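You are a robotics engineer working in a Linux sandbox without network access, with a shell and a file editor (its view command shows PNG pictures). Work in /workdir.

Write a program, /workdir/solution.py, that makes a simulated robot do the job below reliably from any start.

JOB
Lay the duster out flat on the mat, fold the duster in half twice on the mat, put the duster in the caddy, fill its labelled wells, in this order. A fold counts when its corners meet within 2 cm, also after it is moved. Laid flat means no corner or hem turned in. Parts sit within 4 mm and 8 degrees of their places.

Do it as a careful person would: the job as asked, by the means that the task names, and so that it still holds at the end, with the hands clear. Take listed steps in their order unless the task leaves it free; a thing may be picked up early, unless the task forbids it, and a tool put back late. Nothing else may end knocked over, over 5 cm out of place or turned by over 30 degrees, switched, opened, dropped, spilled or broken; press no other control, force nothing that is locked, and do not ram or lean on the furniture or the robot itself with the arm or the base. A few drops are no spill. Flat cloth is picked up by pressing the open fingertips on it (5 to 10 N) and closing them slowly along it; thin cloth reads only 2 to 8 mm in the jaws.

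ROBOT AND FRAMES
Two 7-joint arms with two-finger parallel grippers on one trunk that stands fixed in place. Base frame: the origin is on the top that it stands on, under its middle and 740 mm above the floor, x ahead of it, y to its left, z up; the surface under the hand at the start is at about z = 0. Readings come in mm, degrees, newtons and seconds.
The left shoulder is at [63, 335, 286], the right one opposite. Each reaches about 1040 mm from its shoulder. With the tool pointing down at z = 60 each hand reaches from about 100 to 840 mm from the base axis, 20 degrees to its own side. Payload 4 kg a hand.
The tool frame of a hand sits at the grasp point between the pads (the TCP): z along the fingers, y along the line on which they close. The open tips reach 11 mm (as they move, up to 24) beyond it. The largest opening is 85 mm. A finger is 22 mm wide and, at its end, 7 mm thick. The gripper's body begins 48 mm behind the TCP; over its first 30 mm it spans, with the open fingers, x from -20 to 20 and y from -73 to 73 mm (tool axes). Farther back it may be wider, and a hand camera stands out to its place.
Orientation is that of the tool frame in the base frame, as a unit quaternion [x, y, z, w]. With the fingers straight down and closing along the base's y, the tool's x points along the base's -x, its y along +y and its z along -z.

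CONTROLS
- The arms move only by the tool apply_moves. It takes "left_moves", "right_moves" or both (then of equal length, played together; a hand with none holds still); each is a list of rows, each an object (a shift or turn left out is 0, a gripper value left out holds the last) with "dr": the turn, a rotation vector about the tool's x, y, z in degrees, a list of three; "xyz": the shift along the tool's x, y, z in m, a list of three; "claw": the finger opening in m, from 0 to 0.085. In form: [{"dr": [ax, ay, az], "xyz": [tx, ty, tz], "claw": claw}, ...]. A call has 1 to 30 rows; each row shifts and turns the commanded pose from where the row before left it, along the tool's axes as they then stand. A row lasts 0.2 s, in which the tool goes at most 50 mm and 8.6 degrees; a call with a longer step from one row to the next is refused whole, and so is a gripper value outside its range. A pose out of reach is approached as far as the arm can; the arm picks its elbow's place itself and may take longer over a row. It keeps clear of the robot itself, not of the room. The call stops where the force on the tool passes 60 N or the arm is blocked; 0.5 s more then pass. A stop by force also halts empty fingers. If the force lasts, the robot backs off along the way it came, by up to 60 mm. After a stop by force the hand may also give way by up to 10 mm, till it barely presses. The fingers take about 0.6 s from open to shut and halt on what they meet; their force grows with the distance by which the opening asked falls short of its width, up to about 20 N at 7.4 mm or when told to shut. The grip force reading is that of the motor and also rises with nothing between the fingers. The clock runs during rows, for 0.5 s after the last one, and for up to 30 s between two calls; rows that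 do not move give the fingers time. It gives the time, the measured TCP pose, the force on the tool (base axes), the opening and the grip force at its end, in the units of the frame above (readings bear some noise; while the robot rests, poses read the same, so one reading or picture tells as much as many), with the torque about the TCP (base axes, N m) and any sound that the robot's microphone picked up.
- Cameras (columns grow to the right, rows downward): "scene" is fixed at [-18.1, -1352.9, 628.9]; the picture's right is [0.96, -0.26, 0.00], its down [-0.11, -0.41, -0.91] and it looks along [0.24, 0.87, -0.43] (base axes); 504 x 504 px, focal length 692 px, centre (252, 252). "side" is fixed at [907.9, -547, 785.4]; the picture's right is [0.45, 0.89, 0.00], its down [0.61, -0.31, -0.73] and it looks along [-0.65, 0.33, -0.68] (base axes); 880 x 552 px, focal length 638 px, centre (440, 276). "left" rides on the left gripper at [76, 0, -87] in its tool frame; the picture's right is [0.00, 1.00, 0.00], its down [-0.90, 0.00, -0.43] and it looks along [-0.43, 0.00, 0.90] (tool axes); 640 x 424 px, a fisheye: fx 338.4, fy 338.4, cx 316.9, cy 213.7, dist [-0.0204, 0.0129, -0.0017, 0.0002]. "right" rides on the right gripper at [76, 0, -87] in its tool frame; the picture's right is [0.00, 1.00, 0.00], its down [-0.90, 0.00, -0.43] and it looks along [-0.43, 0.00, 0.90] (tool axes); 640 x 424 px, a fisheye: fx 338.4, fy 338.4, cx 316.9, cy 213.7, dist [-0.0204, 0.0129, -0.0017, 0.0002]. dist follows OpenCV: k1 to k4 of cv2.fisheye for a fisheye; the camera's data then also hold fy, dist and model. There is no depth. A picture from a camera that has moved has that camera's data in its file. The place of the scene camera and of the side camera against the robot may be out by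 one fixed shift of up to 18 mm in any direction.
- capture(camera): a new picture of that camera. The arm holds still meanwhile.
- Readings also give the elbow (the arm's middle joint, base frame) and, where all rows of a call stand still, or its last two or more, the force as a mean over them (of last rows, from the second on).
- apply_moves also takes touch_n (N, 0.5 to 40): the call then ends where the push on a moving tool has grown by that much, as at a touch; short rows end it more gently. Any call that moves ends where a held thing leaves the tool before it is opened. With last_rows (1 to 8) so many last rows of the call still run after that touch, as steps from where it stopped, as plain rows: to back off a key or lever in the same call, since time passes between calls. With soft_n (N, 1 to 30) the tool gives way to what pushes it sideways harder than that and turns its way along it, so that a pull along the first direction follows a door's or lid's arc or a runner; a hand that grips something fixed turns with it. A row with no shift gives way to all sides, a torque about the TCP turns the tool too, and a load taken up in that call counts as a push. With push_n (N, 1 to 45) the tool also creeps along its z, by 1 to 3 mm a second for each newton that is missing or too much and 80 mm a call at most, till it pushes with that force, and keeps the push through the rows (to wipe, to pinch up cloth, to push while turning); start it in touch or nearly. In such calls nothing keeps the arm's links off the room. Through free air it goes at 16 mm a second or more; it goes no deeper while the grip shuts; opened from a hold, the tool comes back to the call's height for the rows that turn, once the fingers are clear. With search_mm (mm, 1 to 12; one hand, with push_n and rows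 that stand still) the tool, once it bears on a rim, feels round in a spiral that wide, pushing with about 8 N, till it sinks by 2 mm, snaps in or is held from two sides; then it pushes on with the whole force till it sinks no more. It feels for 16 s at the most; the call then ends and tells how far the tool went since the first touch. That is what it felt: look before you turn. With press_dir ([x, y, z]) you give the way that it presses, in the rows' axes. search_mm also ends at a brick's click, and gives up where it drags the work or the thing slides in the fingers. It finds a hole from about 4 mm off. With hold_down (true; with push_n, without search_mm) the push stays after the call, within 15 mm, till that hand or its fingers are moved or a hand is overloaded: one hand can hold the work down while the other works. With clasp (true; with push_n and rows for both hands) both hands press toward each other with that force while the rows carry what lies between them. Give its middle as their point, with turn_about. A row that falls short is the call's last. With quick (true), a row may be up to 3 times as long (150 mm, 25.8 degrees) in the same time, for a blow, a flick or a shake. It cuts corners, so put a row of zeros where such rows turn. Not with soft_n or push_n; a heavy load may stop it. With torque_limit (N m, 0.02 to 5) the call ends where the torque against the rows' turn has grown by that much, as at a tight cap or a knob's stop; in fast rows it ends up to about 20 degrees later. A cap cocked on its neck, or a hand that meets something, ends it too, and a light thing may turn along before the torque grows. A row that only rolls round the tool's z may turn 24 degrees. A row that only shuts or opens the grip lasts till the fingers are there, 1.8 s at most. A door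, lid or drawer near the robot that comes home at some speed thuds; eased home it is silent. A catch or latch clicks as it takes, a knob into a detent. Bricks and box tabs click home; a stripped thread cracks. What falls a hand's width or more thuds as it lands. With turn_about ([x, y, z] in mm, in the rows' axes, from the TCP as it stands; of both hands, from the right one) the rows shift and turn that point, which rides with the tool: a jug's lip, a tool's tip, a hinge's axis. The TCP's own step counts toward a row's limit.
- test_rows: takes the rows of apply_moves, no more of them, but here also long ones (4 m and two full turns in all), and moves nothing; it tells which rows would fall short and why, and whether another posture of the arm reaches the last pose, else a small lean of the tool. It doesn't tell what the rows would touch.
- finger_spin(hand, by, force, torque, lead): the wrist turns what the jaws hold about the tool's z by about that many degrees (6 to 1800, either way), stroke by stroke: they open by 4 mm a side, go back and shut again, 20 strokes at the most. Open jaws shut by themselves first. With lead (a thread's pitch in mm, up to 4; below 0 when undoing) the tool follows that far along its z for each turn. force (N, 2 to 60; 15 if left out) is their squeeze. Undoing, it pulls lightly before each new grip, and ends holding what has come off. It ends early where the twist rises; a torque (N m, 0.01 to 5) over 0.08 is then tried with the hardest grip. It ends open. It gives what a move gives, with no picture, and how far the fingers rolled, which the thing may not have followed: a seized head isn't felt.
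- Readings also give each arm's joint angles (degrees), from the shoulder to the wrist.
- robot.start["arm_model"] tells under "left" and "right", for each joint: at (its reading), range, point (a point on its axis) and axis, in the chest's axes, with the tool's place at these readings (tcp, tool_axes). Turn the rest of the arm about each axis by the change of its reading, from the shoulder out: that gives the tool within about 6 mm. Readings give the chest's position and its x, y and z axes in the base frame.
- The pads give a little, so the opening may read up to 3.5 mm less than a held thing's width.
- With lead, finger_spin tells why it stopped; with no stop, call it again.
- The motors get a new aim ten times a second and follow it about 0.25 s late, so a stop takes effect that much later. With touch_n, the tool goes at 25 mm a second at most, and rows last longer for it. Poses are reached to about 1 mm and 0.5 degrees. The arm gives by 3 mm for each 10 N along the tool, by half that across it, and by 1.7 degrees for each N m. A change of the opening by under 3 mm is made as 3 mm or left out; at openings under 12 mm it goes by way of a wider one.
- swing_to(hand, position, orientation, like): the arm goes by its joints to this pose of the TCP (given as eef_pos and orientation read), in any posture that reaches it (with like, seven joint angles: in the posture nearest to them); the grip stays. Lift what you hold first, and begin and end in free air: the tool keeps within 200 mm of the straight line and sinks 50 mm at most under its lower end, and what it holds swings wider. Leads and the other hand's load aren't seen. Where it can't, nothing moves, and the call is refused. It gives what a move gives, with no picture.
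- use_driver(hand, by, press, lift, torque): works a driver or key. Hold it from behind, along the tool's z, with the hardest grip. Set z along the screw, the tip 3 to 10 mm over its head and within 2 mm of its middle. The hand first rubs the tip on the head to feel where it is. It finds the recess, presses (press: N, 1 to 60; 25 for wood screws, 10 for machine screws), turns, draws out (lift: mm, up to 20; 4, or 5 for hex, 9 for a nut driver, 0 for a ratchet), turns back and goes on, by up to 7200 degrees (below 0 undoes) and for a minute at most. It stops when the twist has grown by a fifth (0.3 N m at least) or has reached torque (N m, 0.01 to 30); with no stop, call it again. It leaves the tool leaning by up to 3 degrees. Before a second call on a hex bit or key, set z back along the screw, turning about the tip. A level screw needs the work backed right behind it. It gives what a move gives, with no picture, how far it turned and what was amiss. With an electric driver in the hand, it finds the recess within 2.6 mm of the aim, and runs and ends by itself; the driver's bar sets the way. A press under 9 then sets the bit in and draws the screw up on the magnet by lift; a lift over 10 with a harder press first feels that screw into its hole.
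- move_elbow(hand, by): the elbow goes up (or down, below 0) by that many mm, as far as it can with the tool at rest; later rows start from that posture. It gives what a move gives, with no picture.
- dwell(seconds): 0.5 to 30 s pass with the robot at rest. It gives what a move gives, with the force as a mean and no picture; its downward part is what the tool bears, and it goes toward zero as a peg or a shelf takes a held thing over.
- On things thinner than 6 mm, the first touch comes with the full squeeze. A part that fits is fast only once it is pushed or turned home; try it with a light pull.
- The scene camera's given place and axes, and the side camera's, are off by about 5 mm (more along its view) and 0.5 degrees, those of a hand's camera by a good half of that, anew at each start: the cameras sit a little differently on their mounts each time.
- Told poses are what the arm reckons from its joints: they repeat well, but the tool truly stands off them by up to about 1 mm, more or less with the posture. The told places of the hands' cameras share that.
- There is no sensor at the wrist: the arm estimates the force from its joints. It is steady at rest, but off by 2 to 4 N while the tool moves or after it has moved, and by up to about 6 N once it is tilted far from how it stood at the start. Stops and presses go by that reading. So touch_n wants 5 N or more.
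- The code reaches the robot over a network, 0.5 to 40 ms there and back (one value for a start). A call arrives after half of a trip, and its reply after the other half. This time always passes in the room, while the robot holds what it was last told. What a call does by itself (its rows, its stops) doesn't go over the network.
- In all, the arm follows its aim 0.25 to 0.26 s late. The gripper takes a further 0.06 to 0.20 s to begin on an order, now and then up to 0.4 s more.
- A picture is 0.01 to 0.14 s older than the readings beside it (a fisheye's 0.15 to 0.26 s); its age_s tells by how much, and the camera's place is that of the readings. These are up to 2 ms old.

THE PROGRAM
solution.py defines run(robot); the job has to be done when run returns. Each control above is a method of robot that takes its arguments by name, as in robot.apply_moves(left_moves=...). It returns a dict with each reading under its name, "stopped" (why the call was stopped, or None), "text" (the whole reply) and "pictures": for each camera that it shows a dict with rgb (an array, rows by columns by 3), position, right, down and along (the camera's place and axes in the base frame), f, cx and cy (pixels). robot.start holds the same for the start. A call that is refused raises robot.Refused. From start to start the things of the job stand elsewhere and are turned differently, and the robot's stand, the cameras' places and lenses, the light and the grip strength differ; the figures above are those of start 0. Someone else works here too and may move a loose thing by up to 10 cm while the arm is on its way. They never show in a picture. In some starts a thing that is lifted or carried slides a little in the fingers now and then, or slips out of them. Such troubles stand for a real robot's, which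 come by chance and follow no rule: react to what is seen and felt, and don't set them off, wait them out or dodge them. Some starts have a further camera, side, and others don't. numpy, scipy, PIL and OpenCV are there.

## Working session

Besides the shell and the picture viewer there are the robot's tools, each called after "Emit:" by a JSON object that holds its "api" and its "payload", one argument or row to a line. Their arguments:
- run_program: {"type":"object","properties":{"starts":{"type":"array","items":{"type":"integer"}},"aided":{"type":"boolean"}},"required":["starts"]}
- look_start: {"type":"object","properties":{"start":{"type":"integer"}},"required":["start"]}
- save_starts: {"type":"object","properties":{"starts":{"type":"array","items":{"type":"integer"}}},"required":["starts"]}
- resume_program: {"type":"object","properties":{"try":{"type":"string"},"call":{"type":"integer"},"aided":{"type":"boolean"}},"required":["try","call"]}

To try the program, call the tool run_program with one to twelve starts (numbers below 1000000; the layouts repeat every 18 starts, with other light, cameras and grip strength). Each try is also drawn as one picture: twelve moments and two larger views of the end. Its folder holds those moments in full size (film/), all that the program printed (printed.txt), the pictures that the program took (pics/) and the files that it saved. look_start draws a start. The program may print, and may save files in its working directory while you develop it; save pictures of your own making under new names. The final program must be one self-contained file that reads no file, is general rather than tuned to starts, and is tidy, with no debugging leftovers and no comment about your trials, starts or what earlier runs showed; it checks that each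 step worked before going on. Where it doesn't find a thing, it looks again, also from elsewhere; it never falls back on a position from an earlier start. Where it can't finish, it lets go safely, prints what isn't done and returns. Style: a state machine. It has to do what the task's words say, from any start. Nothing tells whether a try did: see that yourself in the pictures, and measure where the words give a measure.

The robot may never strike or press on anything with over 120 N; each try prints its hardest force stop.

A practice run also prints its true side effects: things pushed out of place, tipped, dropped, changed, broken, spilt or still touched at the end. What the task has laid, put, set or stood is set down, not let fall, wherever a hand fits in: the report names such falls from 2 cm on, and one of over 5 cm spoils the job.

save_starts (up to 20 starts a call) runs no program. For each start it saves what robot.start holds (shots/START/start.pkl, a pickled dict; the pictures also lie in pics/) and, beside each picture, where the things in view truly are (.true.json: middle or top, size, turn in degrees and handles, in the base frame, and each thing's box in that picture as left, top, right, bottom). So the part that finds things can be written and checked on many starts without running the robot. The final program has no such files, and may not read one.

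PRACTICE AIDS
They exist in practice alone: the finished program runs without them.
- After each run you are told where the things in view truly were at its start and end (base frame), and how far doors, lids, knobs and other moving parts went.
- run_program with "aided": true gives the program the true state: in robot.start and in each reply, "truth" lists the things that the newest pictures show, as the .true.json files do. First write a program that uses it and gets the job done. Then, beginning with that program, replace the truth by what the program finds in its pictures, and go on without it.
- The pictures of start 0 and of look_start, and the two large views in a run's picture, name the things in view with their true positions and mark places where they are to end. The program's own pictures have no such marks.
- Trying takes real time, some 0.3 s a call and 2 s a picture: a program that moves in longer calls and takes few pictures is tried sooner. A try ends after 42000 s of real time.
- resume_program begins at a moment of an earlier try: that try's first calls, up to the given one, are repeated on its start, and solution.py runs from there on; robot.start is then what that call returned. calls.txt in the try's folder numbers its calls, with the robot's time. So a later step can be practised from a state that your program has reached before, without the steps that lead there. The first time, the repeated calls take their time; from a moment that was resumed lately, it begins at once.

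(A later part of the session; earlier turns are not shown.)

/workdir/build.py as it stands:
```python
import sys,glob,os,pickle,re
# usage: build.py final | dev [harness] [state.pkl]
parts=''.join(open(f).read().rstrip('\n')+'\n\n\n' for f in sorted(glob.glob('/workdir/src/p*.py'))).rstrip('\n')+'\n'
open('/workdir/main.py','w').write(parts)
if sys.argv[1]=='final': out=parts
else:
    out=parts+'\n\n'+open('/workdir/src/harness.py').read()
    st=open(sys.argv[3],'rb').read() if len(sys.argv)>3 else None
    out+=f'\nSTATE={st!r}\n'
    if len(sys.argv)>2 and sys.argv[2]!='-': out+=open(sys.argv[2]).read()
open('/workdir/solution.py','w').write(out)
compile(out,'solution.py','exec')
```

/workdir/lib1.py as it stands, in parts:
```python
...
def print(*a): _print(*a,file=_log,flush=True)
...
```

Emit:
{"api": "resume_program", "payload": {
  "try": "186_start108",
  "call": 259,
  "aided": true
}}

```text
start 108: the program ran to its end; ended at 516 s after 46 calls; force stops 0; side effects: none; picture: runs/187_start108/film.png
truly, at the start (base frame, mm): duster middle [408.0, -481.0, 17.0], its own corners [[262.0, -501.0, 12.0], [414.0, -634.0, 5.0], [525.0, -516.0, 5.0], [384.0, -338.0, 5.0]], 34% lying open; mat top [110.0, -103.0, 2.0], turned 45.0 degrees; caddy top [405.0, -480.0, 4.0], turned 48.0 degrees; caddy middle [432.0, -451.0, 13.0], turned -42.0 degrees; tool oil dropper middle [211.0, -404.0, 54.0], turned 60.0 degrees; polish tin middle [324.0, -250.0, 24.0], turned -98.0 degrees; grease stick middle [433.0, -179.0, 40.0], turned -55.0 degrees; round brush middle [310.0, -349.0, 53.0], turned -49.0 degrees; deep twenty-four socket middle [584.0, -682.0, 33.0], turned -57.0 degrees; spark plug socket middle [641.0, -624.0,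 32.0], turned -66.0 degrees; short thirty-two socket middle [524.0, -744.0, 19.0], turned 151.0 degrees; tall socket extension middle [638.0, -740.0, 63.0], turned -75.0 degrees; drive adaptor middle [705.0, -565.0, 20.0], turned -58.0 degrees; deep eighteen socket middle [576.0, -797.0, 33.0], turned 165.0 degrees; deep twenty-seven socket middle [698.0, -679.0, 33.0], turned -60.0 degrees; short twenty-four socket middle [756.0, -619.0, 19.0], turned 175.0 degrees
truly, at the end (base frame, mm): duster middle [373.0, -479.0, 9.0], its own corners [[392.0, -355.0, 7.0], [389.0, -354.0, 7.0], [381.0, -359.0, 12.0], [390.0, -365.0, 5.0]], 27% lying open; mat top [110.0, -103.0, 2.0], turned 45.0 degrees; caddy top [365.0, -487.0, 4.0], turned 39.0 degrees; caddy middle [395.0, -463.0, 13.0], turned -51.0 degrees; tool oil dropper middle [435.0, -320.0, 58.0], turned 167.0 degrees; polish tin middle [474.0, -369.0, 27.0], turned -85.0 degrees; grease stick middle [513.0, -416.0, 44.0], turned -92.0 degrees; round brush middle [545.0, -457.0, 57.0], turned -103.0 degrees; deep twenty-four socket middle [584.0, -682.0, 33.0], turned -57.0 degrees; spark plug socket middle [641.0, -624.0, 32.0], turned -66.0 degrees; short thirty-two socket middle [524.0, -744.0, 19.0], turned 151.0 degrees; tall socket extension middle [638.0, -740.0, 63.0], turned -75.0 degrees; drive adaptor middle [705.0, -565.0, 20.0], turned -58.0 degrees; deep eighteen socket middle [576.0, -797.0, 33.0], turned 165.0 degrees; deep twenty-seven socket middle [698.0, -679.0, 33.0], turned -60.0 degrees; short twenty-four socket middle [756.0, -619.0, 19.0], turned 175.0 degrees
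fill: the brush's well is not where it was
The job is done.
```

```bash
cd /workdir && python build.py final && cp solution.py keep/solution_188.py && wc -l solution.py && python -c "import solution" && grep -n "open(\|pickle\|truth\|log(" solution.py | grep -v "lies_open\|np.log"
```

```text
1998 solution.py
```

Emit:
{"api": "run_program", "payload": {
  "starts": [131,132,133,134,135,136,137,138,139,140,141,142]
}}

```text
start 131: the program ran to its end; ended at 359 s after 201 calls; force stops 0; side effects: none; picture: runs/188_start131/film.png
truly, at the start (base frame, mm): duster middle [466.0, -448.0, 17.0], its own corners [[320.0, -467.0, 12.0], [471.0, -601.0, 5.0], [582.0, -484.0, 5.0], [443.0, -305.0, 5.0]], 35% lying open; mat top [110.0, -103.0, 2.0], turned 45.0 degrees; caddy top [463.0, -447.0, 4.0], turned 47.0 degrees; caddy middle [490.0, -419.0, 13.0], turned -43.0 degrees; tool oil dropper middle [228.0, -455.0, 54.0], turned -172.0 degrees; polish tin middle [323.0, -252.0, 24.0], turned -44.0 degrees; grease stick middle [263.0, -380.0, 40.0], turned 171.0 degrees; round brush middle [295.0, -304.0, 53.0], turned -50.0 degrees; deep twenty-four socket middle [584.0, -682.0, 33.0], turned -57.0 degrees; spark plug socket middle [641.0, -624.0, 32.0], turned -66.0 degrees; short thirty-two socket middle [524.0, -744.0, 19.0], turned 151.0 degrees; tall socket extension middle [638.0, -740.0, 63.0], turned -75.0 degrees; deep eighteen socket middle [576.0, -797.0, 33.0], turned 165.0 degrees; drive adaptor middle [705.0, -565.0, 20.0], turned -58.0 degrees; deep twenty-seven socket middle [698.0, -679.0, 33.0], turned -60.0 degrees; short twenty-four socket middle [756.0, -619.0, 19.0], turned 175.0 degrees
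truly, at the end (base frame, mm): duster middle [464.0, -445.0, 9.0], its own corners [[461.0, -321.0, 8.0], [465.0, -320.0, 8.0], [461.0, -329.0, 11.0], [461.0, -327.0, 5.0]], 26% lying open; mat top [110.0, -103.0, 2.0], turned 45.0 degrees; caddy top [463.0, -447.0, 4.0], turned 47.0 degrees; caddy middle [490.0, -418.0, 13.0], turned -43.0 degrees; tool oil dropper middle [509.0, -272.0, 58.0], turned 168.0 degrees; polish tin middle [555.0, -315.0, 27.0], turned -58.0 degrees; grease stick middle [601.0, -357.0, 44.0], turned 129.0 degrees; round brush middle [638.0, -392.0, 57.0], turned -87.0 degrees; spark plug socket middle [641.0, -624.0, 32.0], turned -66.0 degrees; deep twenty-four socket middle [584.0, -682.0, 33.0], turned -57.0 degrees; drive adaptor middle [705.0, -565.0, 20.0], turned -58.0 degrees; short thirty-two socket middle [524.0, -744.0, 19.0], turned 151.0 degrees; tall socket extension middle [638.0, -740.0, 63.0], turned -75.0 degrees; deep twenty-seven socket middle [698.0, -679.0, 33.0], turned -60.0 degrees; short twenty-four socket middle [756.0, -619.0, 19.0], turned 175.0 degrees; deep eighteen socket middle [576.0, -797.0, 33.0], turned 165.0 degrees
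The job is done.

start 132: the program ran to its end; ended at 383 s after 213 calls; force stops 0; side effects: none; picture: runs/188_start132/film.png
truly, at the start (base frame, mm): duster middle [397.0, -514.0, 17.0], its own corners [[255.0, -551.0, 12.0], [421.0, -664.0, 5.0], [517.0, -535.0, 5.0], [356.0, -374.0, 5.0]], 35% lying open; mat top [110.0, -103.0, 2.0], turned 45.0 degrees; caddy top [394.0, -513.0, 4.0], turned 54.0 degrees; caddy middle [417.0, -481.0, 13.0], turned -36.0 degrees; tool oil dropper middle [256.0, -383.0, 54.0], turned 10.0 degrees; polish tin middle [415.0, -163.0, 24.0], turned 163.0 degrees; grease stick middle [164.0, -302.0, 42.0], turned 2.0 degrees; round brush middle [323.0, -303.0, 53.0], turned -28.0 degrees; spark plug socket middle [641.0, -623.0, 32.0], turned -66.0 degrees; deep twenty-four socket middle [585.0, -682.0, 33.0], turned -57.0 degrees; drive adaptor middle [705.0, -565.0, 20.0], turned -58.0 degrees; short thirty-two socket middle [524.0, -744.0, 19.0], turned 151.0 degrees; tall socket extension middle [639.0, -740.0, 63.0], turned -75.0 degrees; deep twenty-seven socket middle [699.0, -679.0, 33.0], turned -60.0 degrees; short twenty-four socket middle [756.0, -619.0, 19.0], turned 175.0 degrees; deep eighteen socket middle [576.0, -797.0, 33.0], turned 165.0 degrees
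truly, at the end (base frame, mm): duster middle [405.0, -504.0, 9.0], its own corners [[394.0, -379.0, 7.0], [390.0, -378.0, 8.0], [386.0, -387.0, 10.0], [395.0, -390.0, 5.0]], 27% lying open; mat top [110.0, -103.0, 2.0], turned 45.0 degrees; caddy top [395.0, -513.0, 4.0], turned 54.0 degrees; caddy middle [418.0, -481.0, 13.0], turned -36.0 degrees; tool oil dropper middle [419.0, -333.0, 58.0], turned -10.0 degrees; polish tin middle [471.0, -370.0, 27.0], turned 154.0 degrees; grease stick middle [520.0, -407.0, 44.0], turned 82.0 degrees; round brush middle [561.0, -436.0, 57.0], turned -42.0 degrees; deep twenty-four socket middle [585.0, -682.0, 33.0], turned -57.0 degrees; spark plug socket middle [641.0, -623.0, 32.0], turned -66.0 degrees; short thirty-two socket middle [524.0, -744.0, 19.0], turned 151.0 degrees; tall socket extension middle [639.0, -740.0, 63.0], turned -75.0 degrees; drive adaptor middle [705.0, -565.0, 20.0], turned -58.0 degrees; deep eighteen socket middle [576.0, -797.0, 33.0], turned 165.0 degrees; deep twenty-seven socket middle [699.0, -679.0, 33.0], turned -60.0 degrees; short twenty-four socket middle [756.0, -619.0, 19.0], turned 175.0 degrees
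The job is done.

start 133: the program ran to its end; ended at 431 s after 245 calls; force stops 0; side effects: none; picture: runs/188_start133/film.png
truly, at the start (base frame, mm): duster middle [437.0, -494.0, 17.0], its own corners [[291.0, -505.0, 12.0], [434.0, -647.0, 5.0], [551.0, -537.0, 5.0], [423.0, -349.0, 5.0]], 35% lying open; mat top [110.0, -103.0, 2.0], turned 45.0 degrees; caddy top [435.0, -493.0, 4.0], turned 44.0 degrees; caddy middle [463.0, -466.0, 13.0], turned -46.0 degrees; tool oil dropper middle [218.0, -432.0, 54.0], turned 139.0 degrees; polish tin middle [372.0, -196.0, 24.0], turned -146.0 degrees; grease stick middle [393.0, -261.0, 40.0], turned 37.0 degrees; round brush middle [272.0, -324.0, 53.0], turned -59.0 degrees; deep twenty-four socket middle [584.0, -682.0, 33.0], turned -57.0 degrees; short thirty-two socket middle [524.0, -744.0, 19.0], turned 151.0 degrees; spark plug socket middle [641.0, -624.0, 32.0], turned -66.0 degrees
truly, at the end (base frame, mm): duster middle [445.0, -496.0, 9.0], its own corners [[459.0, -373.0, 7.0], [462.0, -371.0, 8.0], [456.0, -377.0, 13.0], [460.0, -384.0, 5.0]], 26% lying open; mat top [110.0, -103.0, 2.0], turned 45.0 degrees; caddy top [435.0, -493.0, 4.0], turned 44.0 degrees; caddy middle [463.0, -466.0, 13.0], turned -46.0 degrees; tool oil dropper middle [491.0, -321.0, 58.0], turned -92.0 degrees; polish tin middle [535.0, -367.0, 27.0], turned -160.0 degrees; grease stick middle [577.0, -411.0, 44.0], turned 12.0 degrees; round brush middle [612.0, -448.0, 57.0], turned -72.0 degrees; deep twenty-four socket middle [584.0, -682.0, 33.0], turned -57.0 degrees; spark plug socket middle [641.0, -624.0, 32.0], turned -66.0 degrees; short thirty-two socket middle [524.0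, -744.0, 19.0], turned 151.0 degrees; drive adaptor middle [705.0, -565.0, 20.0], turned -58.0 degrees; tall socket extension middle [638.0, -740.0, 63.0], turned -75.0 degrees; deep twenty-seven socket middle [698.0, -679.0, 33.0], turned -60.0 degrees; deep eighteen socket middle [576.0, -797.0, 33.0], turned 165.0 degrees; short twenty-four socket middle [756.0, -619.0, 19.0], turned 175.0 degrees
fold_once: the duster does not rise evenly
The job is done.

start 134: the program ran to its end; ended at 377 s after 207 calls; force stops 0; side effects: none; picture: runs/188_start134/film.png
truly, at the start (base frame, mm): duster middle [383.0, -504.0, 17.0], its own corners [[239.0, -530.0, 12.0], [396.0, -656.0, 5.0], [501.0, -534.0, 5.0], [354.0, -361.0, 5.0]], 35% lying open; mat top [110.0, -103.0, 2.0], turned 45.0 degrees; caddy top [381.0, -503.0, 4.0], turned 50.0 degrees; caddy middle [406.0, -473.0, 13.0], turned -40.0 degrees; tool oil dropper middle [200.0, -438.0, 54.0], turned -49.0 degrees; polish tin middle [222.0, -360.0, 23.0], turned 78.0 degrees; grease stick middle [164.0, -401.0, 40.0], turned -56.0 degrees; round brush middle [325.0, -264.0, 53.0], turned -43.0 degrees; short thirty-two socket middle [524.0, -744.0, 19.0], turned 151.0 degrees; deep twenty-four socket middle [584.0, -682.0, 33.0], turned -57.0 degrees; tall socket extension middle [638.0, -740.0, 63.0], turned -75.0 degrees; spark plug socket middle [641.0, -624.0, 32.0], turned -66.0 degrees; deep eighteen socket middle [576.0, -797.0, 33.0], turned 165.0 degrees; deep twenty-seven socket middle [698.0, -679.0, 33.0], turned -60.0 degrees; drive adaptor middle [705.0, -565.0, 20.0], turned -58.0 degrees
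truly, at the end (base frame, mm): duster middle [388.0, -493.0, 9.0], its own corners [[383.0, -369.0, 6.0], [379.0, -367.0, 7.0], [374.0, -374.0, 10.0], [383.0, -380.0, 5.0]], 27% lying open; mat top [110.0, -103.0, 2.0], turned 45.0 degrees; caddy top [381.0, -503.0, 4.0], turned 50.0 degrees; caddy middle [406.0, -473.0, 13.0], turned -40.0 degrees; tool oil dropper middle [418.0, -326.0, 58.0], turned -73.0 degrees; polish tin middle [465.0, -366.0, 27.0], turned 138.0 degrees; grease stick middle [512.0, -406.0, 44.0], turned 138.0 degrees; round brush middle [552.0, -440.0, 57.0], turned -68.0 degrees; deep twenty-four socket middle [584.0, -682.0, 33.0], turned -57.0 degrees; spark plug socket middle [641.0, -624.0, 32.0], turned -66.0 degrees; short thirty-two socket middle [524.0, -744.0, 19.0], turned 151.0 degrees; tall socket extension middle [638.0, -740.0, 63.0], turned -75.0 degrees; drive adaptor middle [705.0, -565.0, 20.0], turned -58.0 degrees; deep eighteen socket middle [576.0, -797.0, 33.0], turned 165.0 degrees; deep twenty-seven socket middle [698.0, -679.0, 33.0], turned -60.0 degrees; short twenty-four socket middle [756.0, -619.0, 19.0], turned 175.0 degrees
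The job is done.

start 135: the program ran to its end; ended at 425 s after 237 calls; force stops 0; side effects: none; picture: runs/188_start135/film.png
truly, at the start (base frame, mm): duster middle [409.0, -511.0, 17.0], its own corners [[263.0, -524.0, 12.0], [407.0, -664.0, 5.0], [523.0, -552.0, 5.0], [393.0, -367.0, 5.0]], 35% lying open; mat top [110.0, -103.0, 2.0], turned 45.0 degrees; caddy top [407.0, -510.0, 4.0], turned 45.0 degrees; caddy middle [434.0, -483.0, 13.0], turned -45.0 degrees; tool oil dropper middle [206.0, -420.0, 54.0], turned -105.0 degrees; polish tin middle [362.0, -257.0, 23.0], turned 96.0 degrees; grease stick middle [258.0, -356.0, 40.0], turned -135.0 degrees; round brush middle [316.0, -374.0, 53.0], turned -57.0 degrees; deep twenty-four socket middle [584.0, -682.0, 33.0], turned -57.0 degrees; short thirty-two socket middle [524.0, -744.0, 19.0], turned 151.0 degrees; tall socket extension middle [638.0, -740.0, 63.0], turned -75.0 degrees; spark plug socket middle [641.0, -624.0, 32.0], turned -66.0 degrees; deep eighteen socket middle [576.0, -797.0, 33.0], turned 165.0 degrees; deep twenty-seven socket middle [698.0, -679.0, 33.0], turned -60.0 degrees; drive adaptor middle [705.0, -565.0, 20.0], turned -58.0 degrees; short twenty-four socket middle [756.0, -619.0, 19.0], turned 175.0 degrees
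truly, at the end (base frame, mm): duster middle [419.0, -501.0, 9.0], its own corners [[428.0, -378.0, 7.0], [432.0, -376.0, 8.0], [425.0, -383.0, 14.0], [424.0, -387.0, 5.0]], 26% lying open; mat top [110.0, -103.0, 2.0], turned 45.0 degrees; caddy top [408.0, -509.0, 4.0], turned 44.0 degrees; caddy middle [436.0, -481.0, 13.0], turned -46.0 degrees; tool oil dropper middle [462.0, -336.0, 58.0], turned -110.0 degrees; polish tin middle [507.0, -382.0, 27.0], turned 79.0 degrees; grease stick middle [549.0, -425.0, 44.0], turned -164.0 degrees; round brush middle [584.0, -460.0, 57.0], turned -81.0 degrees; deep twenty-four socket middle [584.0, -682.0, 33.0], turned -57.0 degrees; spark plug socket middle [641.0, -624.0, 32.0], turned -66.0 degrees; short thirty-two socket middle [524.0, -744.0, 19.0], turned 151.0 degrees; tall socket extension middle [638.0, -740.0, 63.0], turned -75.0 degrees; drive adaptor middle [705.0, -565.0, 20.0], turned -58.0 degrees; deep eighteen socket middle [576.0, -797.0, 33.0], turned 165.0 degrees; deep twenty-seven socket middle [698.0, -679.0, 33.0], turned -60.0 degrees; short twenty-four socket middle [756.0, -619.0, 19.0], turned 175.0 degrees
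fill: the polish is not in the hand
The job is done.

start 136: the program ran to its end; ended at 372 s after 207 calls; force stops 0; side effects: none; picture: runs/188_start136/film.png
truly, at the start (base frame, mm): duster middle [475.0, -422.0, 17.0], its own corners [[329.0, -411.0, 12.0], [450.0, -572.0, 5.0], [582.0, -480.0, 5.0], [482.0, -276.0, 5.0]], 34% lying open; mat top [110.0, -103.0, 2.0], turned 45.0 degrees; caddy top [473.0, -420.0, 4.0], turned 36.0 degrees; caddy middle [505.0, -398.0, 13.0], turned -54.0 degrees; tool oil dropper middle [239.0, -440.0, 54.0], turned -92.0 degrees; polish tin middle [356.0, -237.0, 23.0], turned -18.0 degrees; grease stick middle [458.0, -188.0, 40.0], turned -69.0 degrees; round brush middle [283.0, -365.0, 53.0], turned -75.0 degrees; deep twenty-four socket middle [584.0, -682.0, 33.0], turned -57.0 degrees; short thirty-two socket middle [524.0, -744.0, 19.0], turned 151.0 degrees; tall socket extension middle [638.0, -740.0, 63.0], turned -75.0 degrees; spark plug socket middle [641.0, -624.0, 32.0], turned -66.0 degrees; deep eighteen socket middle [576.0, -797.0, 33.0], turned 165.0 degrees; deep twenty-seven socket middle [698.0, -679.0, 33.0], turned -60.0 degrees; drive adaptor middle [705.0, -565.0, 20.0], turned -58.0 degrees; short twenty-four socket middle [756.0, -619.0, 19.0], turned 175.0 degrees
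truly, at the end (base frame, mm): duster middle [475.0, -419.0, 9.0], its own corners [[501.0, -294.0, 7.0], [504.0, -299.0, 9.0], [498.0, -304.0, 11.0], [498.0, -303.0, 5.0]], 26% lying open; mat top [110.0, -103.0, 2.0], turned 45.0 degrees; caddy top [473.0, -421.0, 4.0], turned 35.0 degrees; caddy middle [505.0, -399.0, 13.0], turned -55.0 degrees; tool oil dropper middle [553.0, -260.0, 58.0], turned -108.0 degrees; polish tin middle [589.0, -311.0, 27.0], turned -50.0 degrees; grease stick middle [625.0, -361.0, 44.0], turned -96.0 degrees; round brush middle [655.0, -402.0, 57.0], turned -114.0 degrees; spark plug socket middle [641.0, -624.0, 32.0], turned -66.0 degrees; drive adaptor middle [705.0, -565.0, 20.0], turned -58.0 degrees; deep twenty-four socket middle [584.0, -682.0, 33.0], turned -57.0 degrees; deep twenty-seven socket middle [698.0, -679.0, 33.0], turned -60.0 degrees; tall socket extension middle [638.0, -740.0, 63.0], turned -75.0 degrees; short thirty-two socket middle [524.0, -744.0, 19.0], turned 151.0 degrees; short twenty-four socket middle [756.0, -619.0, 19.0], turned 175.0 degrees; deep eighteen socket middle [576.0, -797.0, 33.0], turned 165.0 degrees
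The job is done.

start 137: the program ran to its end; ended at 423 s after 235 calls; force stops 0; side effects: none; picture: runs/188_start137/film.png
truly, at the start (base frame, mm): duster middle [464.0, -454.0, 17.0], its own corners [[321.0, -486.0, 12.0], [483.0, -606.0, 5.0], [583.0, -480.0, 5.0], [428.0, -313.0, 5.0]], 35% lying open; mat top [110.0, -103.0, 2.0], turned 45.0 degrees; caddy top [461.0, -453.0, 4.0], turned 52.0 degrees; caddy middle [485.0, -423.0, 13.0], turned -38.0 degrees; tool oil dropper middle [174.0, -433.0, 54.0], turned -163.0 degrees; polish tin middle [370.0, -238.0, 23.0], turned 126.0 degrees; grease stick middle [277.0, -375.0, 40.0], turned 77.0 degrees; round brush middle [311.0, -289.0, 53.0], turned -53.0 degrees; deep twenty-four socket middle [585.0, -682.0, 33.0], turned -57.0 degrees; spark plug socket middle [641.0, -623.0, 32.0], turned -66.0 degrees; short thirty-two socket middle [524.0, -744.0, 19.0], turned 151.0 degrees; drive adaptor middle [705.0, -565.0, 20.0], turned -58.0 degrees; tall socket extension middle [639.0, -740.0, 63.0], turned -75.0 degrees; deep twenty-seven socket middle [699.0, -679.0, 33.0], turned -60.0 degrees; deep eighteen socket middle [576.0, -797.0, 33.0], turned 165.0 degrees
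truly, at the end (base frame, mm): duster middle [469.0, -446.0, 9.0], its own corners [[462.0, -320.0, 7.0], [455.0, -322.0, 7.0], [450.0, -330.0, 11.0], [461.0, -331.0, 5.0]], 27% lying open; mat top [110.0, -103.0, 2.0], turned 45.0 degrees; caddy top [461.0, -453.0, 4.0], turned 52.0 degrees; caddy middle [485.0, -422.0, 13.0], turned -38.0 degrees; tool oil dropper middle [490.0, -275.0, 58.0], turned 153.0 degrees; polish tin middle [540.0, -313.0, 27.0], turned 100.0 degrees; grease stick middle [589.0, -351.0, 44.0], turned 54.0 degrees; round brush middle [629.0, -382.0, 57.0], turned -70.0 degrees; spark plug socket middle [641.0, -623.0, 32.0], turned -66.0 degrees; deep twenty-four socket middle [585.0, -682.0, 33.0], turned -57.0 degrees; drive adaptor middle [705.0, -565.0, 20.0], turned -58.0 degrees; short thirty-two socket middle [524.0, -744.0, 19.0], turned 151.0 degrees; tall socket extension middle [639.0, -740.0, 63.0], turned -75.0 degrees; deep twenty-seven socket middle [699.0, -679.0, 33.0], turned -60.0 degrees; short twenty-four socket middle [756.0, -619.0, 19.0], turned 175.0 degrees; deep eighteen socket middle [576.0, -797.0, 33.0], turned 165.0 degrees
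fold_once: the duster does not rise evenly
The job is done.

start 138: the program ran to its end; ended at 411 s after 225 calls; force stops 0; side effects: none; picture: runs/188_start138/film.png
truly, at the start (base frame, mm): duster middle [470.0, -455.0, 17.0], its own corners [[325.0, -478.0, 12.0], [479.0, -608.0, 5.0], [587.0, -488.0, 5.0], [443.0, -312.0, 5.0]], 35% lying open; mat top [110.0, -103.0, 2.0], turned 45.0 degrees; caddy top [468.0, -454.0, 4.0], turned 49.0 degrees; caddy middle [493.0, -425.0, 13.0], turned -41.0 degrees; tool oil dropper middle [431.0, -216.0, 54.0], turned -153.0 degrees; polish tin middle [358.0, -268.0, 23.0], turned -32.0 degrees; grease stick middle [248.0, -443.0, 40.0], turned -13.0 degrees; round brush middle [284.0, -373.0, 53.0], turned -13.0 degrees; deep twenty-four socket middle [584.0, -682.0, 33.0], turned -57.0 degrees; spark plug socket middle [641.0, -624.0, 32.0], turned -66.0 degrees; short thirty-two socket middle [524.0, -744.0, 19.0], turned 151.0 degrees; tall socket extension middle [638.0, -740.0, 63.0], turned -75.0 degrees; drive adaptor middle [705.0, -565.0, 20.0], turned -58.0 degrees; deep twenty-seven socket middle [698.0, -679.0, 33.0], turned -60.0 degrees; deep eighteen socket middle [576.0, -797.0, 33.0], turned 165.0 degrees
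truly, at the end (base frame, mm): duster middle [472.0, -447.0, 10.0], its own corners [[465.0, -327.0, 6.0], [466.0, -317.0, 5.0], [477.0, -330.0, 20.0], [461.0, -338.0, 5.0]], 27% lying open; mat top [110.0, -103.0, 2.0], turned 45.0 degrees; caddy top [470.0, -452.0, 4.0], turned 48.0 degrees; caddy middle [496.0, -422.0, 13.0], turned -42.0 degrees; tool oil dropper middle [512.0, -276.0, 58.0], turned -166.0 degrees; polish tin middle [558.0, -317.0, 27.0], turned -81.0 degrees; grease stick middle [604.0, -358.0, 44.0], turned -18.0 degrees; round brush middle [643.0, -392.0, 57.0], turned -59.0 degrees; spark plug socket middle [641.0, -624.0, 32.0], turned -66.0 degrees; deep twenty-four socket middle [584.0, -682.0, 33.0], turned -57.0 degrees; drive adaptor middle [705.0, -565.0, 20.0], turned -58.0 degrees; short thirty-two socket middle [524.0, -744.0, 19.0], turned 151.0 degrees; tall socket extension middle [638.0, -740.0, 63.0], turned -75.0 degrees; deep twenty-seven socket middle [698.0, -679.0, 33.0], turned -60.0 degrees; short twenty-four socket middle [756.0, -619.0, 19.0], turned 175.0 degrees; deep eighteen socket middle [576.0, -797.0, 33.0], turned 165.0 degrees
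The job is done.

start 139: the program ran to its end; ended at 386 s after 218 calls; force stops 0; side effects: none; picture: runs/188_start139/film.png
truly, at the start (base frame, mm): duster middle [440.0, -480.0, 17.0], its own corners [[293.0, -486.0, 12.0], [431.0, -633.0, 5.0], [552.0, -527.0, 5.0], [430.0, -335.0, 5.0]], 35% lying open; mat top [110.0, -103.0, 2.0], turned 45.0 degrees; caddy top [438.0, -479.0, 4.0], turned 42.0 degrees; caddy middle [467.0, -453.0, 13.0], turned -48.0 degrees; tool oil dropper middle [213.0, -437.0, 54.0], turned 8.0 degrees; polish tin middle [357.0, -204.0, 24.0], turned -16.0 degrees; grease stick middle [252.0, -367.0, 40.0], turned -11.0 degrees; round brush middle [354.0, -317.0, 53.0], turned -47.0 degrees; deep twenty-four socket middle [584.0, -682.0, 33.0], turned -57.0 degrees; short thirty-two socket middle [524.0, -744.0, 19.0], turned 151.0 degrees; tall socket extension middle [638.0, -740.0, 63.0], turned -75.0 degrees; spark plug socket middle [641.0, -624.0, 32.0], turned -66.0 degrees; deep eighteen socket middle [576.0, -797.0, 33.0], turned 165.0 degrees; deep twenty-seven socket middle [698.0, -679.0, 33.0], turned -60.0 degrees; drive adaptor middle [705.0, -565.0, 20.0], turned -58.0 degrees; short twenty-four socket middle [756.0, -619.0, 19.0], turned 175.0 degrees
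truly, at the end (base frame, mm): duster middle [446.0, -469.0, 9.0], its own corners [[455.0, -347.0, 7.0], [458.0, -342.0, 8.0], [454.0, -349.0, 10.0], [456.0, -355.0, 5.0]], 27% lying open; mat top [110.0, -103.0, 2.0], turned 45.0 degrees; caddy top [438.0, -479.0, 4.0], turned 42.0 degrees; caddy middle [467.0, -453.0, 13.0], turned -48.0 degrees; tool oil dropper middle [499.0, -308.0, 58.0], turned -12.0 degrees; polish tin middle [542.0, -356.0, 27.0], turned -28.0 degrees; grease stick middle [582.0, -402.0, 44.0], turned -101.0 degrees; round brush middle [617.0, -439.0, 57.0], turned -68.0 degrees; spark plug socket middle [641.0, -624.0, 32.0], turned -66.0 degrees; deep twenty-four socket middle [584.0, -682.0, 33.0], turned -57.0 degrees; drive adaptor middle [705.0, -565.0, 20.0], turned -58.0 degrees; short thirty-two socket middle [524.0, -744.0, 19.0], turned 151.0 degrees; tall socket extension middle [638.0, -740.0, 63.0], turned -75.0 degrees; deep twenty-seven socket middle [698.0, -679.0, 33.0], turned -60.0 degrees; deep eighteen socket middle [576.0, -797.0, 33.0], turned 165.0 degrees; short twenty-four socket middle [756.0, -619.0, 19.0], turned 175.0 degrees
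park: a move was stopped: stopped in row 19 (right hand): the held thing left the tool; the commanded pose is now the measured one
The job is done.

start 140: the program ran to its end; ended at 398 s after 217 calls; force stops 0; side effects: none; picture: runs/188_start140/film.png
truly, at the start (base frame, mm): duster middle [434.0, -515.0, 17.0], its own corners [[290.0, -540.0, 12.0], [447.0, -667.0, 5.0], [553.0, -546.0, 5.0], [405.0, -372.0, 5.0]], 35% lying open; mat top [110.0, -103.0, 2.0], turned 45.0 degrees; caddy top [432.0, -514.0, 4.0], turned 50.0 degrees; caddy middle [457.0, -484.0, 13.0], turned -40.0 degrees; tool oil dropper middle [188.0, -400.0, 54.0], turned 135.0 degrees; polish tin middle [336.0, -277.0, 23.0], turned -133.0 degrees; grease stick middle [244.0, -361.0, 40.0], turned 47.0 degrees; round brush middle [297.0, -336.0, 53.0], turned -26.0 degrees; deep twenty-four socket middle [584.0, -682.0, 33.0], turned -57.0 degrees; spark plug socket middle [641.0, -624.0, 32.0], turned -66.0 degrees; short thirty-two socket middle [524.0, -744.0, 19.0], turned 151.0 degrees; tall socket extension middle [638.0, -740.0, 63.0], turned -75.0 degrees; drive adaptor middle [705.0, -565.0, 20.0], turned -58.0 degrees; deep twenty-seven socket middle [698.0, -679.0, 33.0], turned -60.0 degrees; deep eighteen socket middle [576.0, -797.0, 33.0], turned 165.0 degrees; short twenty-four socket middle [756.0, -619.0, 19.0], turned 175.0 degrees
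truly, at the end (base frame, mm): duster middle [437.0, -511.0, 9.0], its own corners [[438.0, -385.0, 7.0], [435.0, -386.0, 7.0], [429.0, -394.0, 10.0], [436.0, -392.0, 5.0]], 27% lying open; mat top [110.0, -103.0, 2.0], turned 45.0 degrees; caddy top [434.0, -511.0, 4.0], turned 49.0 degrees; caddy middle [460.0, -481.0, 13.0], turned -41.0 degrees; tool oil dropper middle [471.0, -333.0, 58.0], turned 15.0 degrees; polish tin middle [519.0, -375.0, 27.0], turned -146.0 degrees; grease stick middle [566.0, -414.0, 44.0], turned 144.0 degrees; round brush middle [606.0, -448.0, 57.0], turned -43.0 degrees; deep twenty-four socket middle [584.0, -682.0, 33.0], turned -57.0 degrees; spark plug socket middle [641.0, -624.0, 32.0], turned -66.0 degrees; short thirty-two socket middle [524.0, -744.0, 19.0], turned 151.0 degrees; drive adaptor middle [705.0, -565.0, 20.0], turned -58.0 degrees; tall socket extension middle [638.0, -740.0, 63.0], turned -75.0 degrees; deep twenty-seven socket middle [698.0, -679.0, 33.0], turned -60.0 degrees; deep eighteen socket middle [576.0, -797.0, 33.0], turned 165.0 degrees; short twenty-four socket middle [756.0, -619.0, 19.0], turned 175.0 degrees
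park: the hand met something at the polish
The job is done.

start 141: the program ran to its end; ended at 408 s after 220 calls; force stops 0; side effects: none; picture: runs/188_start141/film.png
truly, at the start (base frame, mm): duster middle [387.0, -528.0, 17.0], its own corners [[241.0, -531.0, 12.0], [377.0, -680.0, 5.0], [499.0, -575.0, 5.0], [379.0, -382.0, 5.0]], 34% lying open; mat top [110.0, -103.0, 2.0], turned 45.0 degrees; caddy top [385.0, -526.0, 4.0], turned 41.0 degrees; caddy middle [414.0, -501.0, 13.0], turned -49.0 degrees; tool oil dropper middle [220.0, -458.0, 54.0], turned -64.0 degrees; polish tin middle [426.0, -239.0, 23.0], turned 106.0 degrees; grease stick middle [262.0, -380.0, 40.0], turned -72.0 degrees; round brush middle [301.0, -332.0, 53.0], turned -40.0 degrees; deep twenty-four socket middle [584.0, -682.0, 33.0], turned -57.0 degrees; short thirty-two socket middle [524.0, -744.0, 19.0], turned 151.0 degrees; spark plug socket middle [641.0, -624.0, 32.0], turned -66.0 degrees; tall socket extension middle [638.0, -740.0, 63.0], turned -75.0 degrees; deep eighteen socket middle [576.0, -797.0, 33.0], turned 165.0 degrees; deep twenty-seven socket middle [698.0, -679.0, 33.0], turned -60.0 degrees; drive adaptor middle [705.0, -565.0, 20.0], turned -58.0 degrees; short twenty-four socket middle [756.0, -619.0, 19.0], turned 175.0 degrees
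truly, at the end (base frame, mm): duster middle [398.0, -517.0, 9.0], its own corners [[416.0, -394.0, 7.0], [414.0, -391.0, 8.0], [405.0, -399.0, 12.0], [416.0, -404.0, 5.0]], 27% lying open; mat top [110.0, -103.0, 2.0], turned 45.0 degrees; caddy top [388.0, -524.0, 4.0], turned 41.0 degrees; caddy middle [418.0, -498.0, 13.0], turned -49.0 degrees; tool oil dropper middle [452.0, -355.0, 58.0], turned -91.0 degrees; polish tin middle [494.0, -402.0, 27.0], turned 85.0 degrees; grease stick middle [533.0, -449.0, 44.0], turned -98.0 degrees; round brush middle [567.0, -488.0, 57.0], turned -81.0 degrees; deep twenty-four socket middle [584.0, -682.0, 33.0], turned -57.0 degrees; short thirty-two socket middle [524.0, -744.0, 19.0], turned 151.0 degrees; spark plug socket middle [641.0, -624.0, 32.0], turned -66.0 degrees; tall socket extension middle [638.0, -740.0, 63.0], turned -75.0 degrees; deep eighteen socket middle [576.0, -797.0, 33.0], turned 165.0 degrees; drive adaptor middle [705.0, -565.0, 20.0], turned -58.0 degrees; deep twenty-seven socket middle [698.0, -679.0, 33.0], turned -60.0 degrees; short twenty-four socket middle [756.0, -619.0, 19.0], turned 175.0 degrees
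park: the polish is not in the hand
The job is done.

start 142: the program ran to its end; ended at 379 s after 207 calls; force stops 0; side effects: none; picture: runs/188_start142/film.png
truly, at the start (base frame, mm): duster middle [471.0, -451.0, 17.0], its own corners [[329.0, -489.0, 12.0], [496.0, -602.0, 5.0], [591.0, -472.0, 5.0], [430.0, -312.0, 5.0]], 35% lying open; mat top [110.0, -103.0, 2.0], turned 45.0 degrees; caddy top [469.0, -450.0, 4.0], turned 55.0 degrees; caddy middle [491.0, -419.0, 13.0], turned -35.0 degrees; tool oil dropper middle [200.0, -504.0, 54.0], turned -159.0 degrees; polish tin middle [381.0, -212.0, 23.0], turned 88.0 degrees; grease stick middle [316.0, -273.0, 40.0], turned 41.0 degrees; round brush middle [230.0, -375.0, 53.0], turned -62.0 degrees; deep twenty-four socket middle [584.0, -682.0, 33.0], turned -57.0 degrees; spark plug socket middle [641.0, -624.0, 32.0], turned -66.0 degrees; short thirty-two socket middle [524.0, -744.0, 19.0], turned 151.0 degrees; tall socket extension middle [638.0, -740.0, 63.0], turned -75.0 degrees; deep eighteen socket middle [576.0, -797.0, 33.0], turned 165.0 degrees; drive adaptor middle [705.0, -565.0, 20.0], turned -58.0 degrees; deep twenty-seven socket middle [698.0, -679.0, 33.0], turned -60.0 degrees; short twenty-four socket middle [756.0, -619.0, 19.0], turned 175.0 degrees
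truly, at the end (base frame, mm): duster middle [471.0, -438.0, 9.0], its own corners [[452.0, -316.0, 7.0], [458.0, -311.0, 6.0], [450.0, -319.0, 11.0], [454.0, -326.0, 5.0]], 27% lying open; mat top [110.0, -103.0, 2.0], turned 45.0 degrees; caddy top [467.0, -448.0, 4.0], turned 52.0 degrees; caddy middle [491.0, -417.0, 13.0], turned -38.0 degrees; tool oil dropper middle [497.0, -270.0, 58.0], turned 173.0 degrees; polish tin middle [548.0, -308.0, 27.0], turned 66.0 degrees; grease stick middle [595.0, -346.0, 44.0], turned 26.0 degrees; round brush middle [635.0, -377.0, 57.0], turned -97.0 degrees; spark plug socket middle [641.0, -624.0, 32.0], turned -66.0 degrees; deep twenty-four socket middle [584.0, -682.0, 33.0], turned -57.0 degrees; drive adaptor middle [705.0, -565.0, 20.0], turned -58.0 degrees; short thirty-two socket middle [524.0, -744.0, 19.0], turned 151.0 degrees; tall socket extension middle [638.0, -740.0, 63.0], turned -75.0 degrees; deep twenty-seven socket middle [698.0, -679.0, 33.0], turned -60.0 degrees; short twenty-four socket middle [756.0, -619.0, 19.0], turned 175.0 degrees; deep eighteen socket middle [576.0, -797.0, 33.0], turned 165.0 degrees
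The job is done.
```

```bash
cd /workdir && ls runs/188_start138 && python - <<'E'
import numpy as np
C={131:[[461,-321,8],[465,-320,8],[461,-329,11],[461,-327,5]],132:[[394,-379,7],[390,-378,8],[386,-387,10],[395,-390,5]],133:[[459,-373,7],[462,-371,8],[456,-377,13],[460,-384,5]],134:[[383,-369,6],[379,-367,7],[374,-374,10],[383,-380,5]],135:[[428,-378,7],[432,-376,8],[425,-383,14],[424,-387,5]],136:[[501,-294,7],[504,-299,9],[498,-304,11],[498,-303,5]],137:[[462,-320,7],[455,-322,7],[450,-330,11],[461,-331,5]],138:[[465,-327,6],[466,-317,5],[477,-330,20],[461,-338,5]],139:[[455,-347,7],[458,-342,8],[454,-349,10],[456,-355,5]],140:[[438,-385,7],[435,-386,7],[429,-394,10],[436,-392,5]],141:[[416,-394,7],[414,-391,8],[405,-399,12],[416,-404,5]],142:[[452,-316,7],[458,-311,6],[450,-319,11],[454,-326,5]]}
for k,c in C.items():
    c=np.array(c,float);d=c[:,None]-c[None];print(k,round(np.linalg.norm(d[...,:2],axis=-1).max()),round(np.linalg.norm(d,axis=-1).max()))
E
cat pc.py; grep -n capture runs/188_start138/calls.txt | cut -c1-40 | tr '\n' ';'; cat src/p4_cloth.py
```

```text
calls.txt
film
film.png
pics
printed.txt
solution.py
131 10 10
132 13 13
133 13 13
134 14 14
135 14 14
136 10 11
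137 16 16
138 22 23
139 13 13
140 13 13
141 13 14
142 16 16
import sys,glob
# pc.py RUN CALL... -> picture files by calls.txt numbers
def pic(run,call):
    caps=[int(l.split()[0]) for l in open(f'runs/{run}/calls.txt') if 'capture' in l]
    fs=[f for f in sorted(glob.glob(f'runs/{run}/pics/*.png')) if '/000_' not in f]
    return fs[caps.index(int(call))]
if __name__=='__main__': print(*[pic(sys.argv[1],c) for c in sys.argv[2:]])
1:1 0.1 s capture;3:3 4.3 s capture;5:5 7.7 s capture;7:7 10.4 s capture;9:9 14.6 s capture;11:11 17.8 s capture;13:13 24.2 s capture;18:18 31.6 s capture;20:20 36.7 s capture;26:26 45.6 s capture;31:31 53.6 s capture;33:33 58.9 s capture;39:39 68.3 s capture;44:44 75.9 s capture;46:46 81.5 s capture;52:52 90.9 s capture;57:57 98.5 s capture;59:59 104.3 s capture;65:65 112.6 s capture;81:81 164.1 s capture;86:86 176.7 s capture;91:91 187.8 s capture;94:94 192.3 s capture;100:100 209.9 s capture;107:107 224.4 s capture;113:113 238.4 s capture;118:118 258.2 s capture;120:120 262.3 s capture;128:128 274.4 s capture;130:130 276.8 s capture;139:139 296.2 s capture;142:142 300.5 s capture;147:147 307.5 s capture;149:149 312.5 s capture;151:151 314.5 s capture;158:158 323.1 s capture;163:163 331.3 s capture;165:165 333.3 s capture;167:167 335.4 s capture;174:174 344.4 s capture;179:179 352.6 s capture;181:181 356.7 s capture;183:183 358.7 s capture;190:190 367.0 s capture;195:195 374.6 s capture;197:197 378.0 s capture;199:199 380.1 s capture;205:205 387.6 s capture;210:210 394.7 s capture;212:212 396.8 s capture;214:214 398.8 s capture;221:221 407.9 s capture;223:223 409.4 s capture;# ---------------------------------------------------------------- the duster

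OUTWARD = np.array([[-1.0, -1, 0], [1, -1, 0], [1, 1, 0], [-1, 1, 0]])      # toward each corner
HALF = CLOTH, CLOTH / 2 - 6, 18                   # the folded duster's length and width, and their tolerance
ROUGH_HALF = CLOTH - 10, CLOTH / 2 - 10, 40
QUARTER = CLOTH / 2 - 2, CLOTH / 2 - 2, 19


class Shape:
    """The duster's outline from above, with its corners at (-u, -v), (+u, -v), (+u, +v) and (-u, +v)."""

    def __init__(self, area, outline):
        self.area, self.outline = area, outline
        turn = wrap(cv2.minAreaRect(outline[:, :2].astype(np.float32))[2], 90)
        diagonals = Rotation.from_euler("z", turn, degrees=True).apply(unit(OUTWARD))
        corners, bluntness = [], []
        for diagonal in diagonals:
            depth = (outline @ diagonal).max() - outline @ diagonal
            corners.append(outline[depth < 1.5].mean(0) + diagonal * 2)
            bluntness.append(np.ptp(outline[depth < 6] @ np.cross(UP, diagonal)))
        self.corners, self.bluntness = np.array(corners), np.array(bluntness)
        self.middle = self.corners.mean(0)
        self.sides = np.linalg.norm(np.roll(self.corners, -1, 0) - self.corners, axis=1)

    def measures(self, length, width, tolerance):
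        """Whether it is a whole rectangle of this size along u and v."""
        return (np.abs(self.sides - [length, width] * 2).max() < tolerance
                and self.area > 0.9 * (length - tolerance / 2) * (width - tolerance / 2))

    def lies_open(self):
        """Whether it lies on the mat in one layer, but for its corners or a ridge."""
        tolerance = 145 if self.sides[::2].min() > CLOTH - 30 else 120
        return self.measures(CLOTH, CLOTH, tolerance) and span(self.middle, (90, 60)) < 110

    def end_at(self, level):
        """The point of the outline that lies farthest toward +u, within a finger's width of a value of v."""
        return np.array([self.outline[np.abs(self.outline[:, 1] - level) < 11, 0].max(), level, 0.0])

    def hems_differ(self):
        """Whether the strip is too long or too large for two layers that match."""
        hems = self.outline[self.outline[:, 1] < self.middle[1] - 25]
        return np.ptp(hems @ unit(self.corners[2] - self.corners[3])) > CLOTH + 17 or self.area > 0.508 * CLOTH ** 2

    def neighbours(self):
        """Places just inside the two points that look most like the ends of one hem; the right one first."""
        if self.measures(*ROUGH_HALF):
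            return [self.corners[i] - OUTWARD[i] * [26, 32, 0] for i in (1, 0)]
        steps = np.linalg.norm(np.roll(self.outline, -1, 0) - self.outline, axis=1)
        marks = np.arange(0, steps.sum(), 3.0)
        points = self.outline[np.searchsorted(np.cumsum(steps), marks)]
        back, ahead = (unit(np.roll(points, shift, 0) - points) for shift in (11, -11))
        angles = np.degrees(np.arccos(np.clip((back * ahead).sum(1), -1, 1)))
        places = points + unit(back + ahead) * 33
        contour = self.outline[:, :2].astype(np.float32)
        tips = [i for i in np.flatnonzero(angles == ndimage.minimum_filter1d(angles, 21, mode="wrap"))
                if angles[i] < 150 and cv2.pointPolygonTest(contour, places[i, :2].tolist(), True) > 8]

        def cost(pair):
            one, other = pair
            hem = abs(wrap(marks[one] - marks[other], steps.sum()))
            return (np.abs(angles[list(pair)] - 88).sum() + 0.3 * abs(hem - CLOTH)
                    + 0.1 * abs(span(points[one], points[other]) - CLOTH) + 0.04 * (points[one] + points[other])[0])

        pairs = [pair for pair in itertools.combinations(tips, 2) if 150 < span(*places[list(pair)]) < CLOTH - 25]
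        return sorted(places[list(min(pairs, key=cost))], key=lambda place: place @ along(115)) if pairs else None


def cloth_mask(plan):
    mask = tidy(is_cloth(plan.rgb), 3)
    return cv2.morphologyEx(mask.astype(np.uint8), cv2.MORPH_CLOSE, np.ones((5, 5), np.uint8)) > 0


def find_cloth(view, middle, reach, z):
    """The shape of the duster, lying at about height z, or None."""
    plan = Plan(view, middle, reach, z)
    patches = plan.outlines(cloth_mask(plan))
    return Shape(*patches[0]) if patches and patches[0][0] > 6000 else None


def cloth_tip(view, middle, reach, z, heading):
    """The point of the duster near a place that lies farthest toward a heading, or None."""
    plan = Plan(view, middle, reach, z, 0.7)
    patches = [points for area, points in plan.outlines(cloth_mask(plan)) if area > 200]
    if not patches:
        return None
    points = np.vstack(patches)
    tip = points[np.argmax(points @ along(heading))]
    return tip if np.abs(tip - middle)[:2].max() < reach - 3 else None


def across(lean_u, lean_v):
    """Jaws closing along u and the camera toward +v, then leant toward +u and +v."""
    return tip_over(90, lean_v) * down(90, lean_u, 0)


HANGING = down(-10, 28, 175), down(25, 5, 90)      # the left and the right hand, holding the duster up

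# The way on which the hanging halves are laid down; their hems graze the mat first, and so trail.
LAYING = (102, -23, 166), (98, 40, 152), (94, 80, 135), (88, 140, 80), (85, 185, 25), (84, 208, 12)

# The folded duster's way into the tray: its closed corner's place in the tray's frame, and the turn.
INTO_TRAY = (-130, 175, 55, -65), (-66, 118, 65, -85), (-12, 54, 65, -95), (40, -10, 55, -95), (71, -58, 22, -95)

# The second fold turns the strip's end over like a page.  Each entry gives the fingertips' distance along
# the strip from the fold, their height, and how the hand leans toward +u and +v.
PAGE = {
    "left": [(140, 42, 0, 8), (110, 72, -8, 10), (66, 104, -8, 14), (6, 120, -5, 14),
             (-58, 98, -6, 10), (-113, 55, -6, 8), (-148.5, 17, -6, 6)],
    "right": [(142, 42, 50, 0), (110, 70, 42, 0), (60, 105, 18, -5), (0, 120, -15, -5),
              (-68, 98, -38, -3), (-123, 55, -43, 0), (-165.5, 15, -43, 0)],
}
FROM_HEMS = {"left": 152.0, "right": 35.0}


def page_poses(corner, heading, first, last):
    """Both hands' poses on a part of the way over, given the hems' corner that lies still and the strip's heading."""
    return {hand: [by_tips(at(corner + along(heading) * (CLOTH / 2 + ahead) + along(heading + 90) * FROM_HEMS[hand], z),
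                           across(*leans)) for ahead, z, *leans in PAGE[hand][first:last]] for hand in HANDS}


def side_by_side(middle, heading, distance, left, right):
    """Poses for the two hands' fingertips on a level line, the right one toward the heading."""
    half = along(heading) * distance / 2
    return by_tips(middle - half, left), by_tips(middle + half, right)


def both(pairs):
    """Pairs of poses as the arguments of a move."""
    return dict(zip(HANDS, map(list, zip(*pairs))))
```

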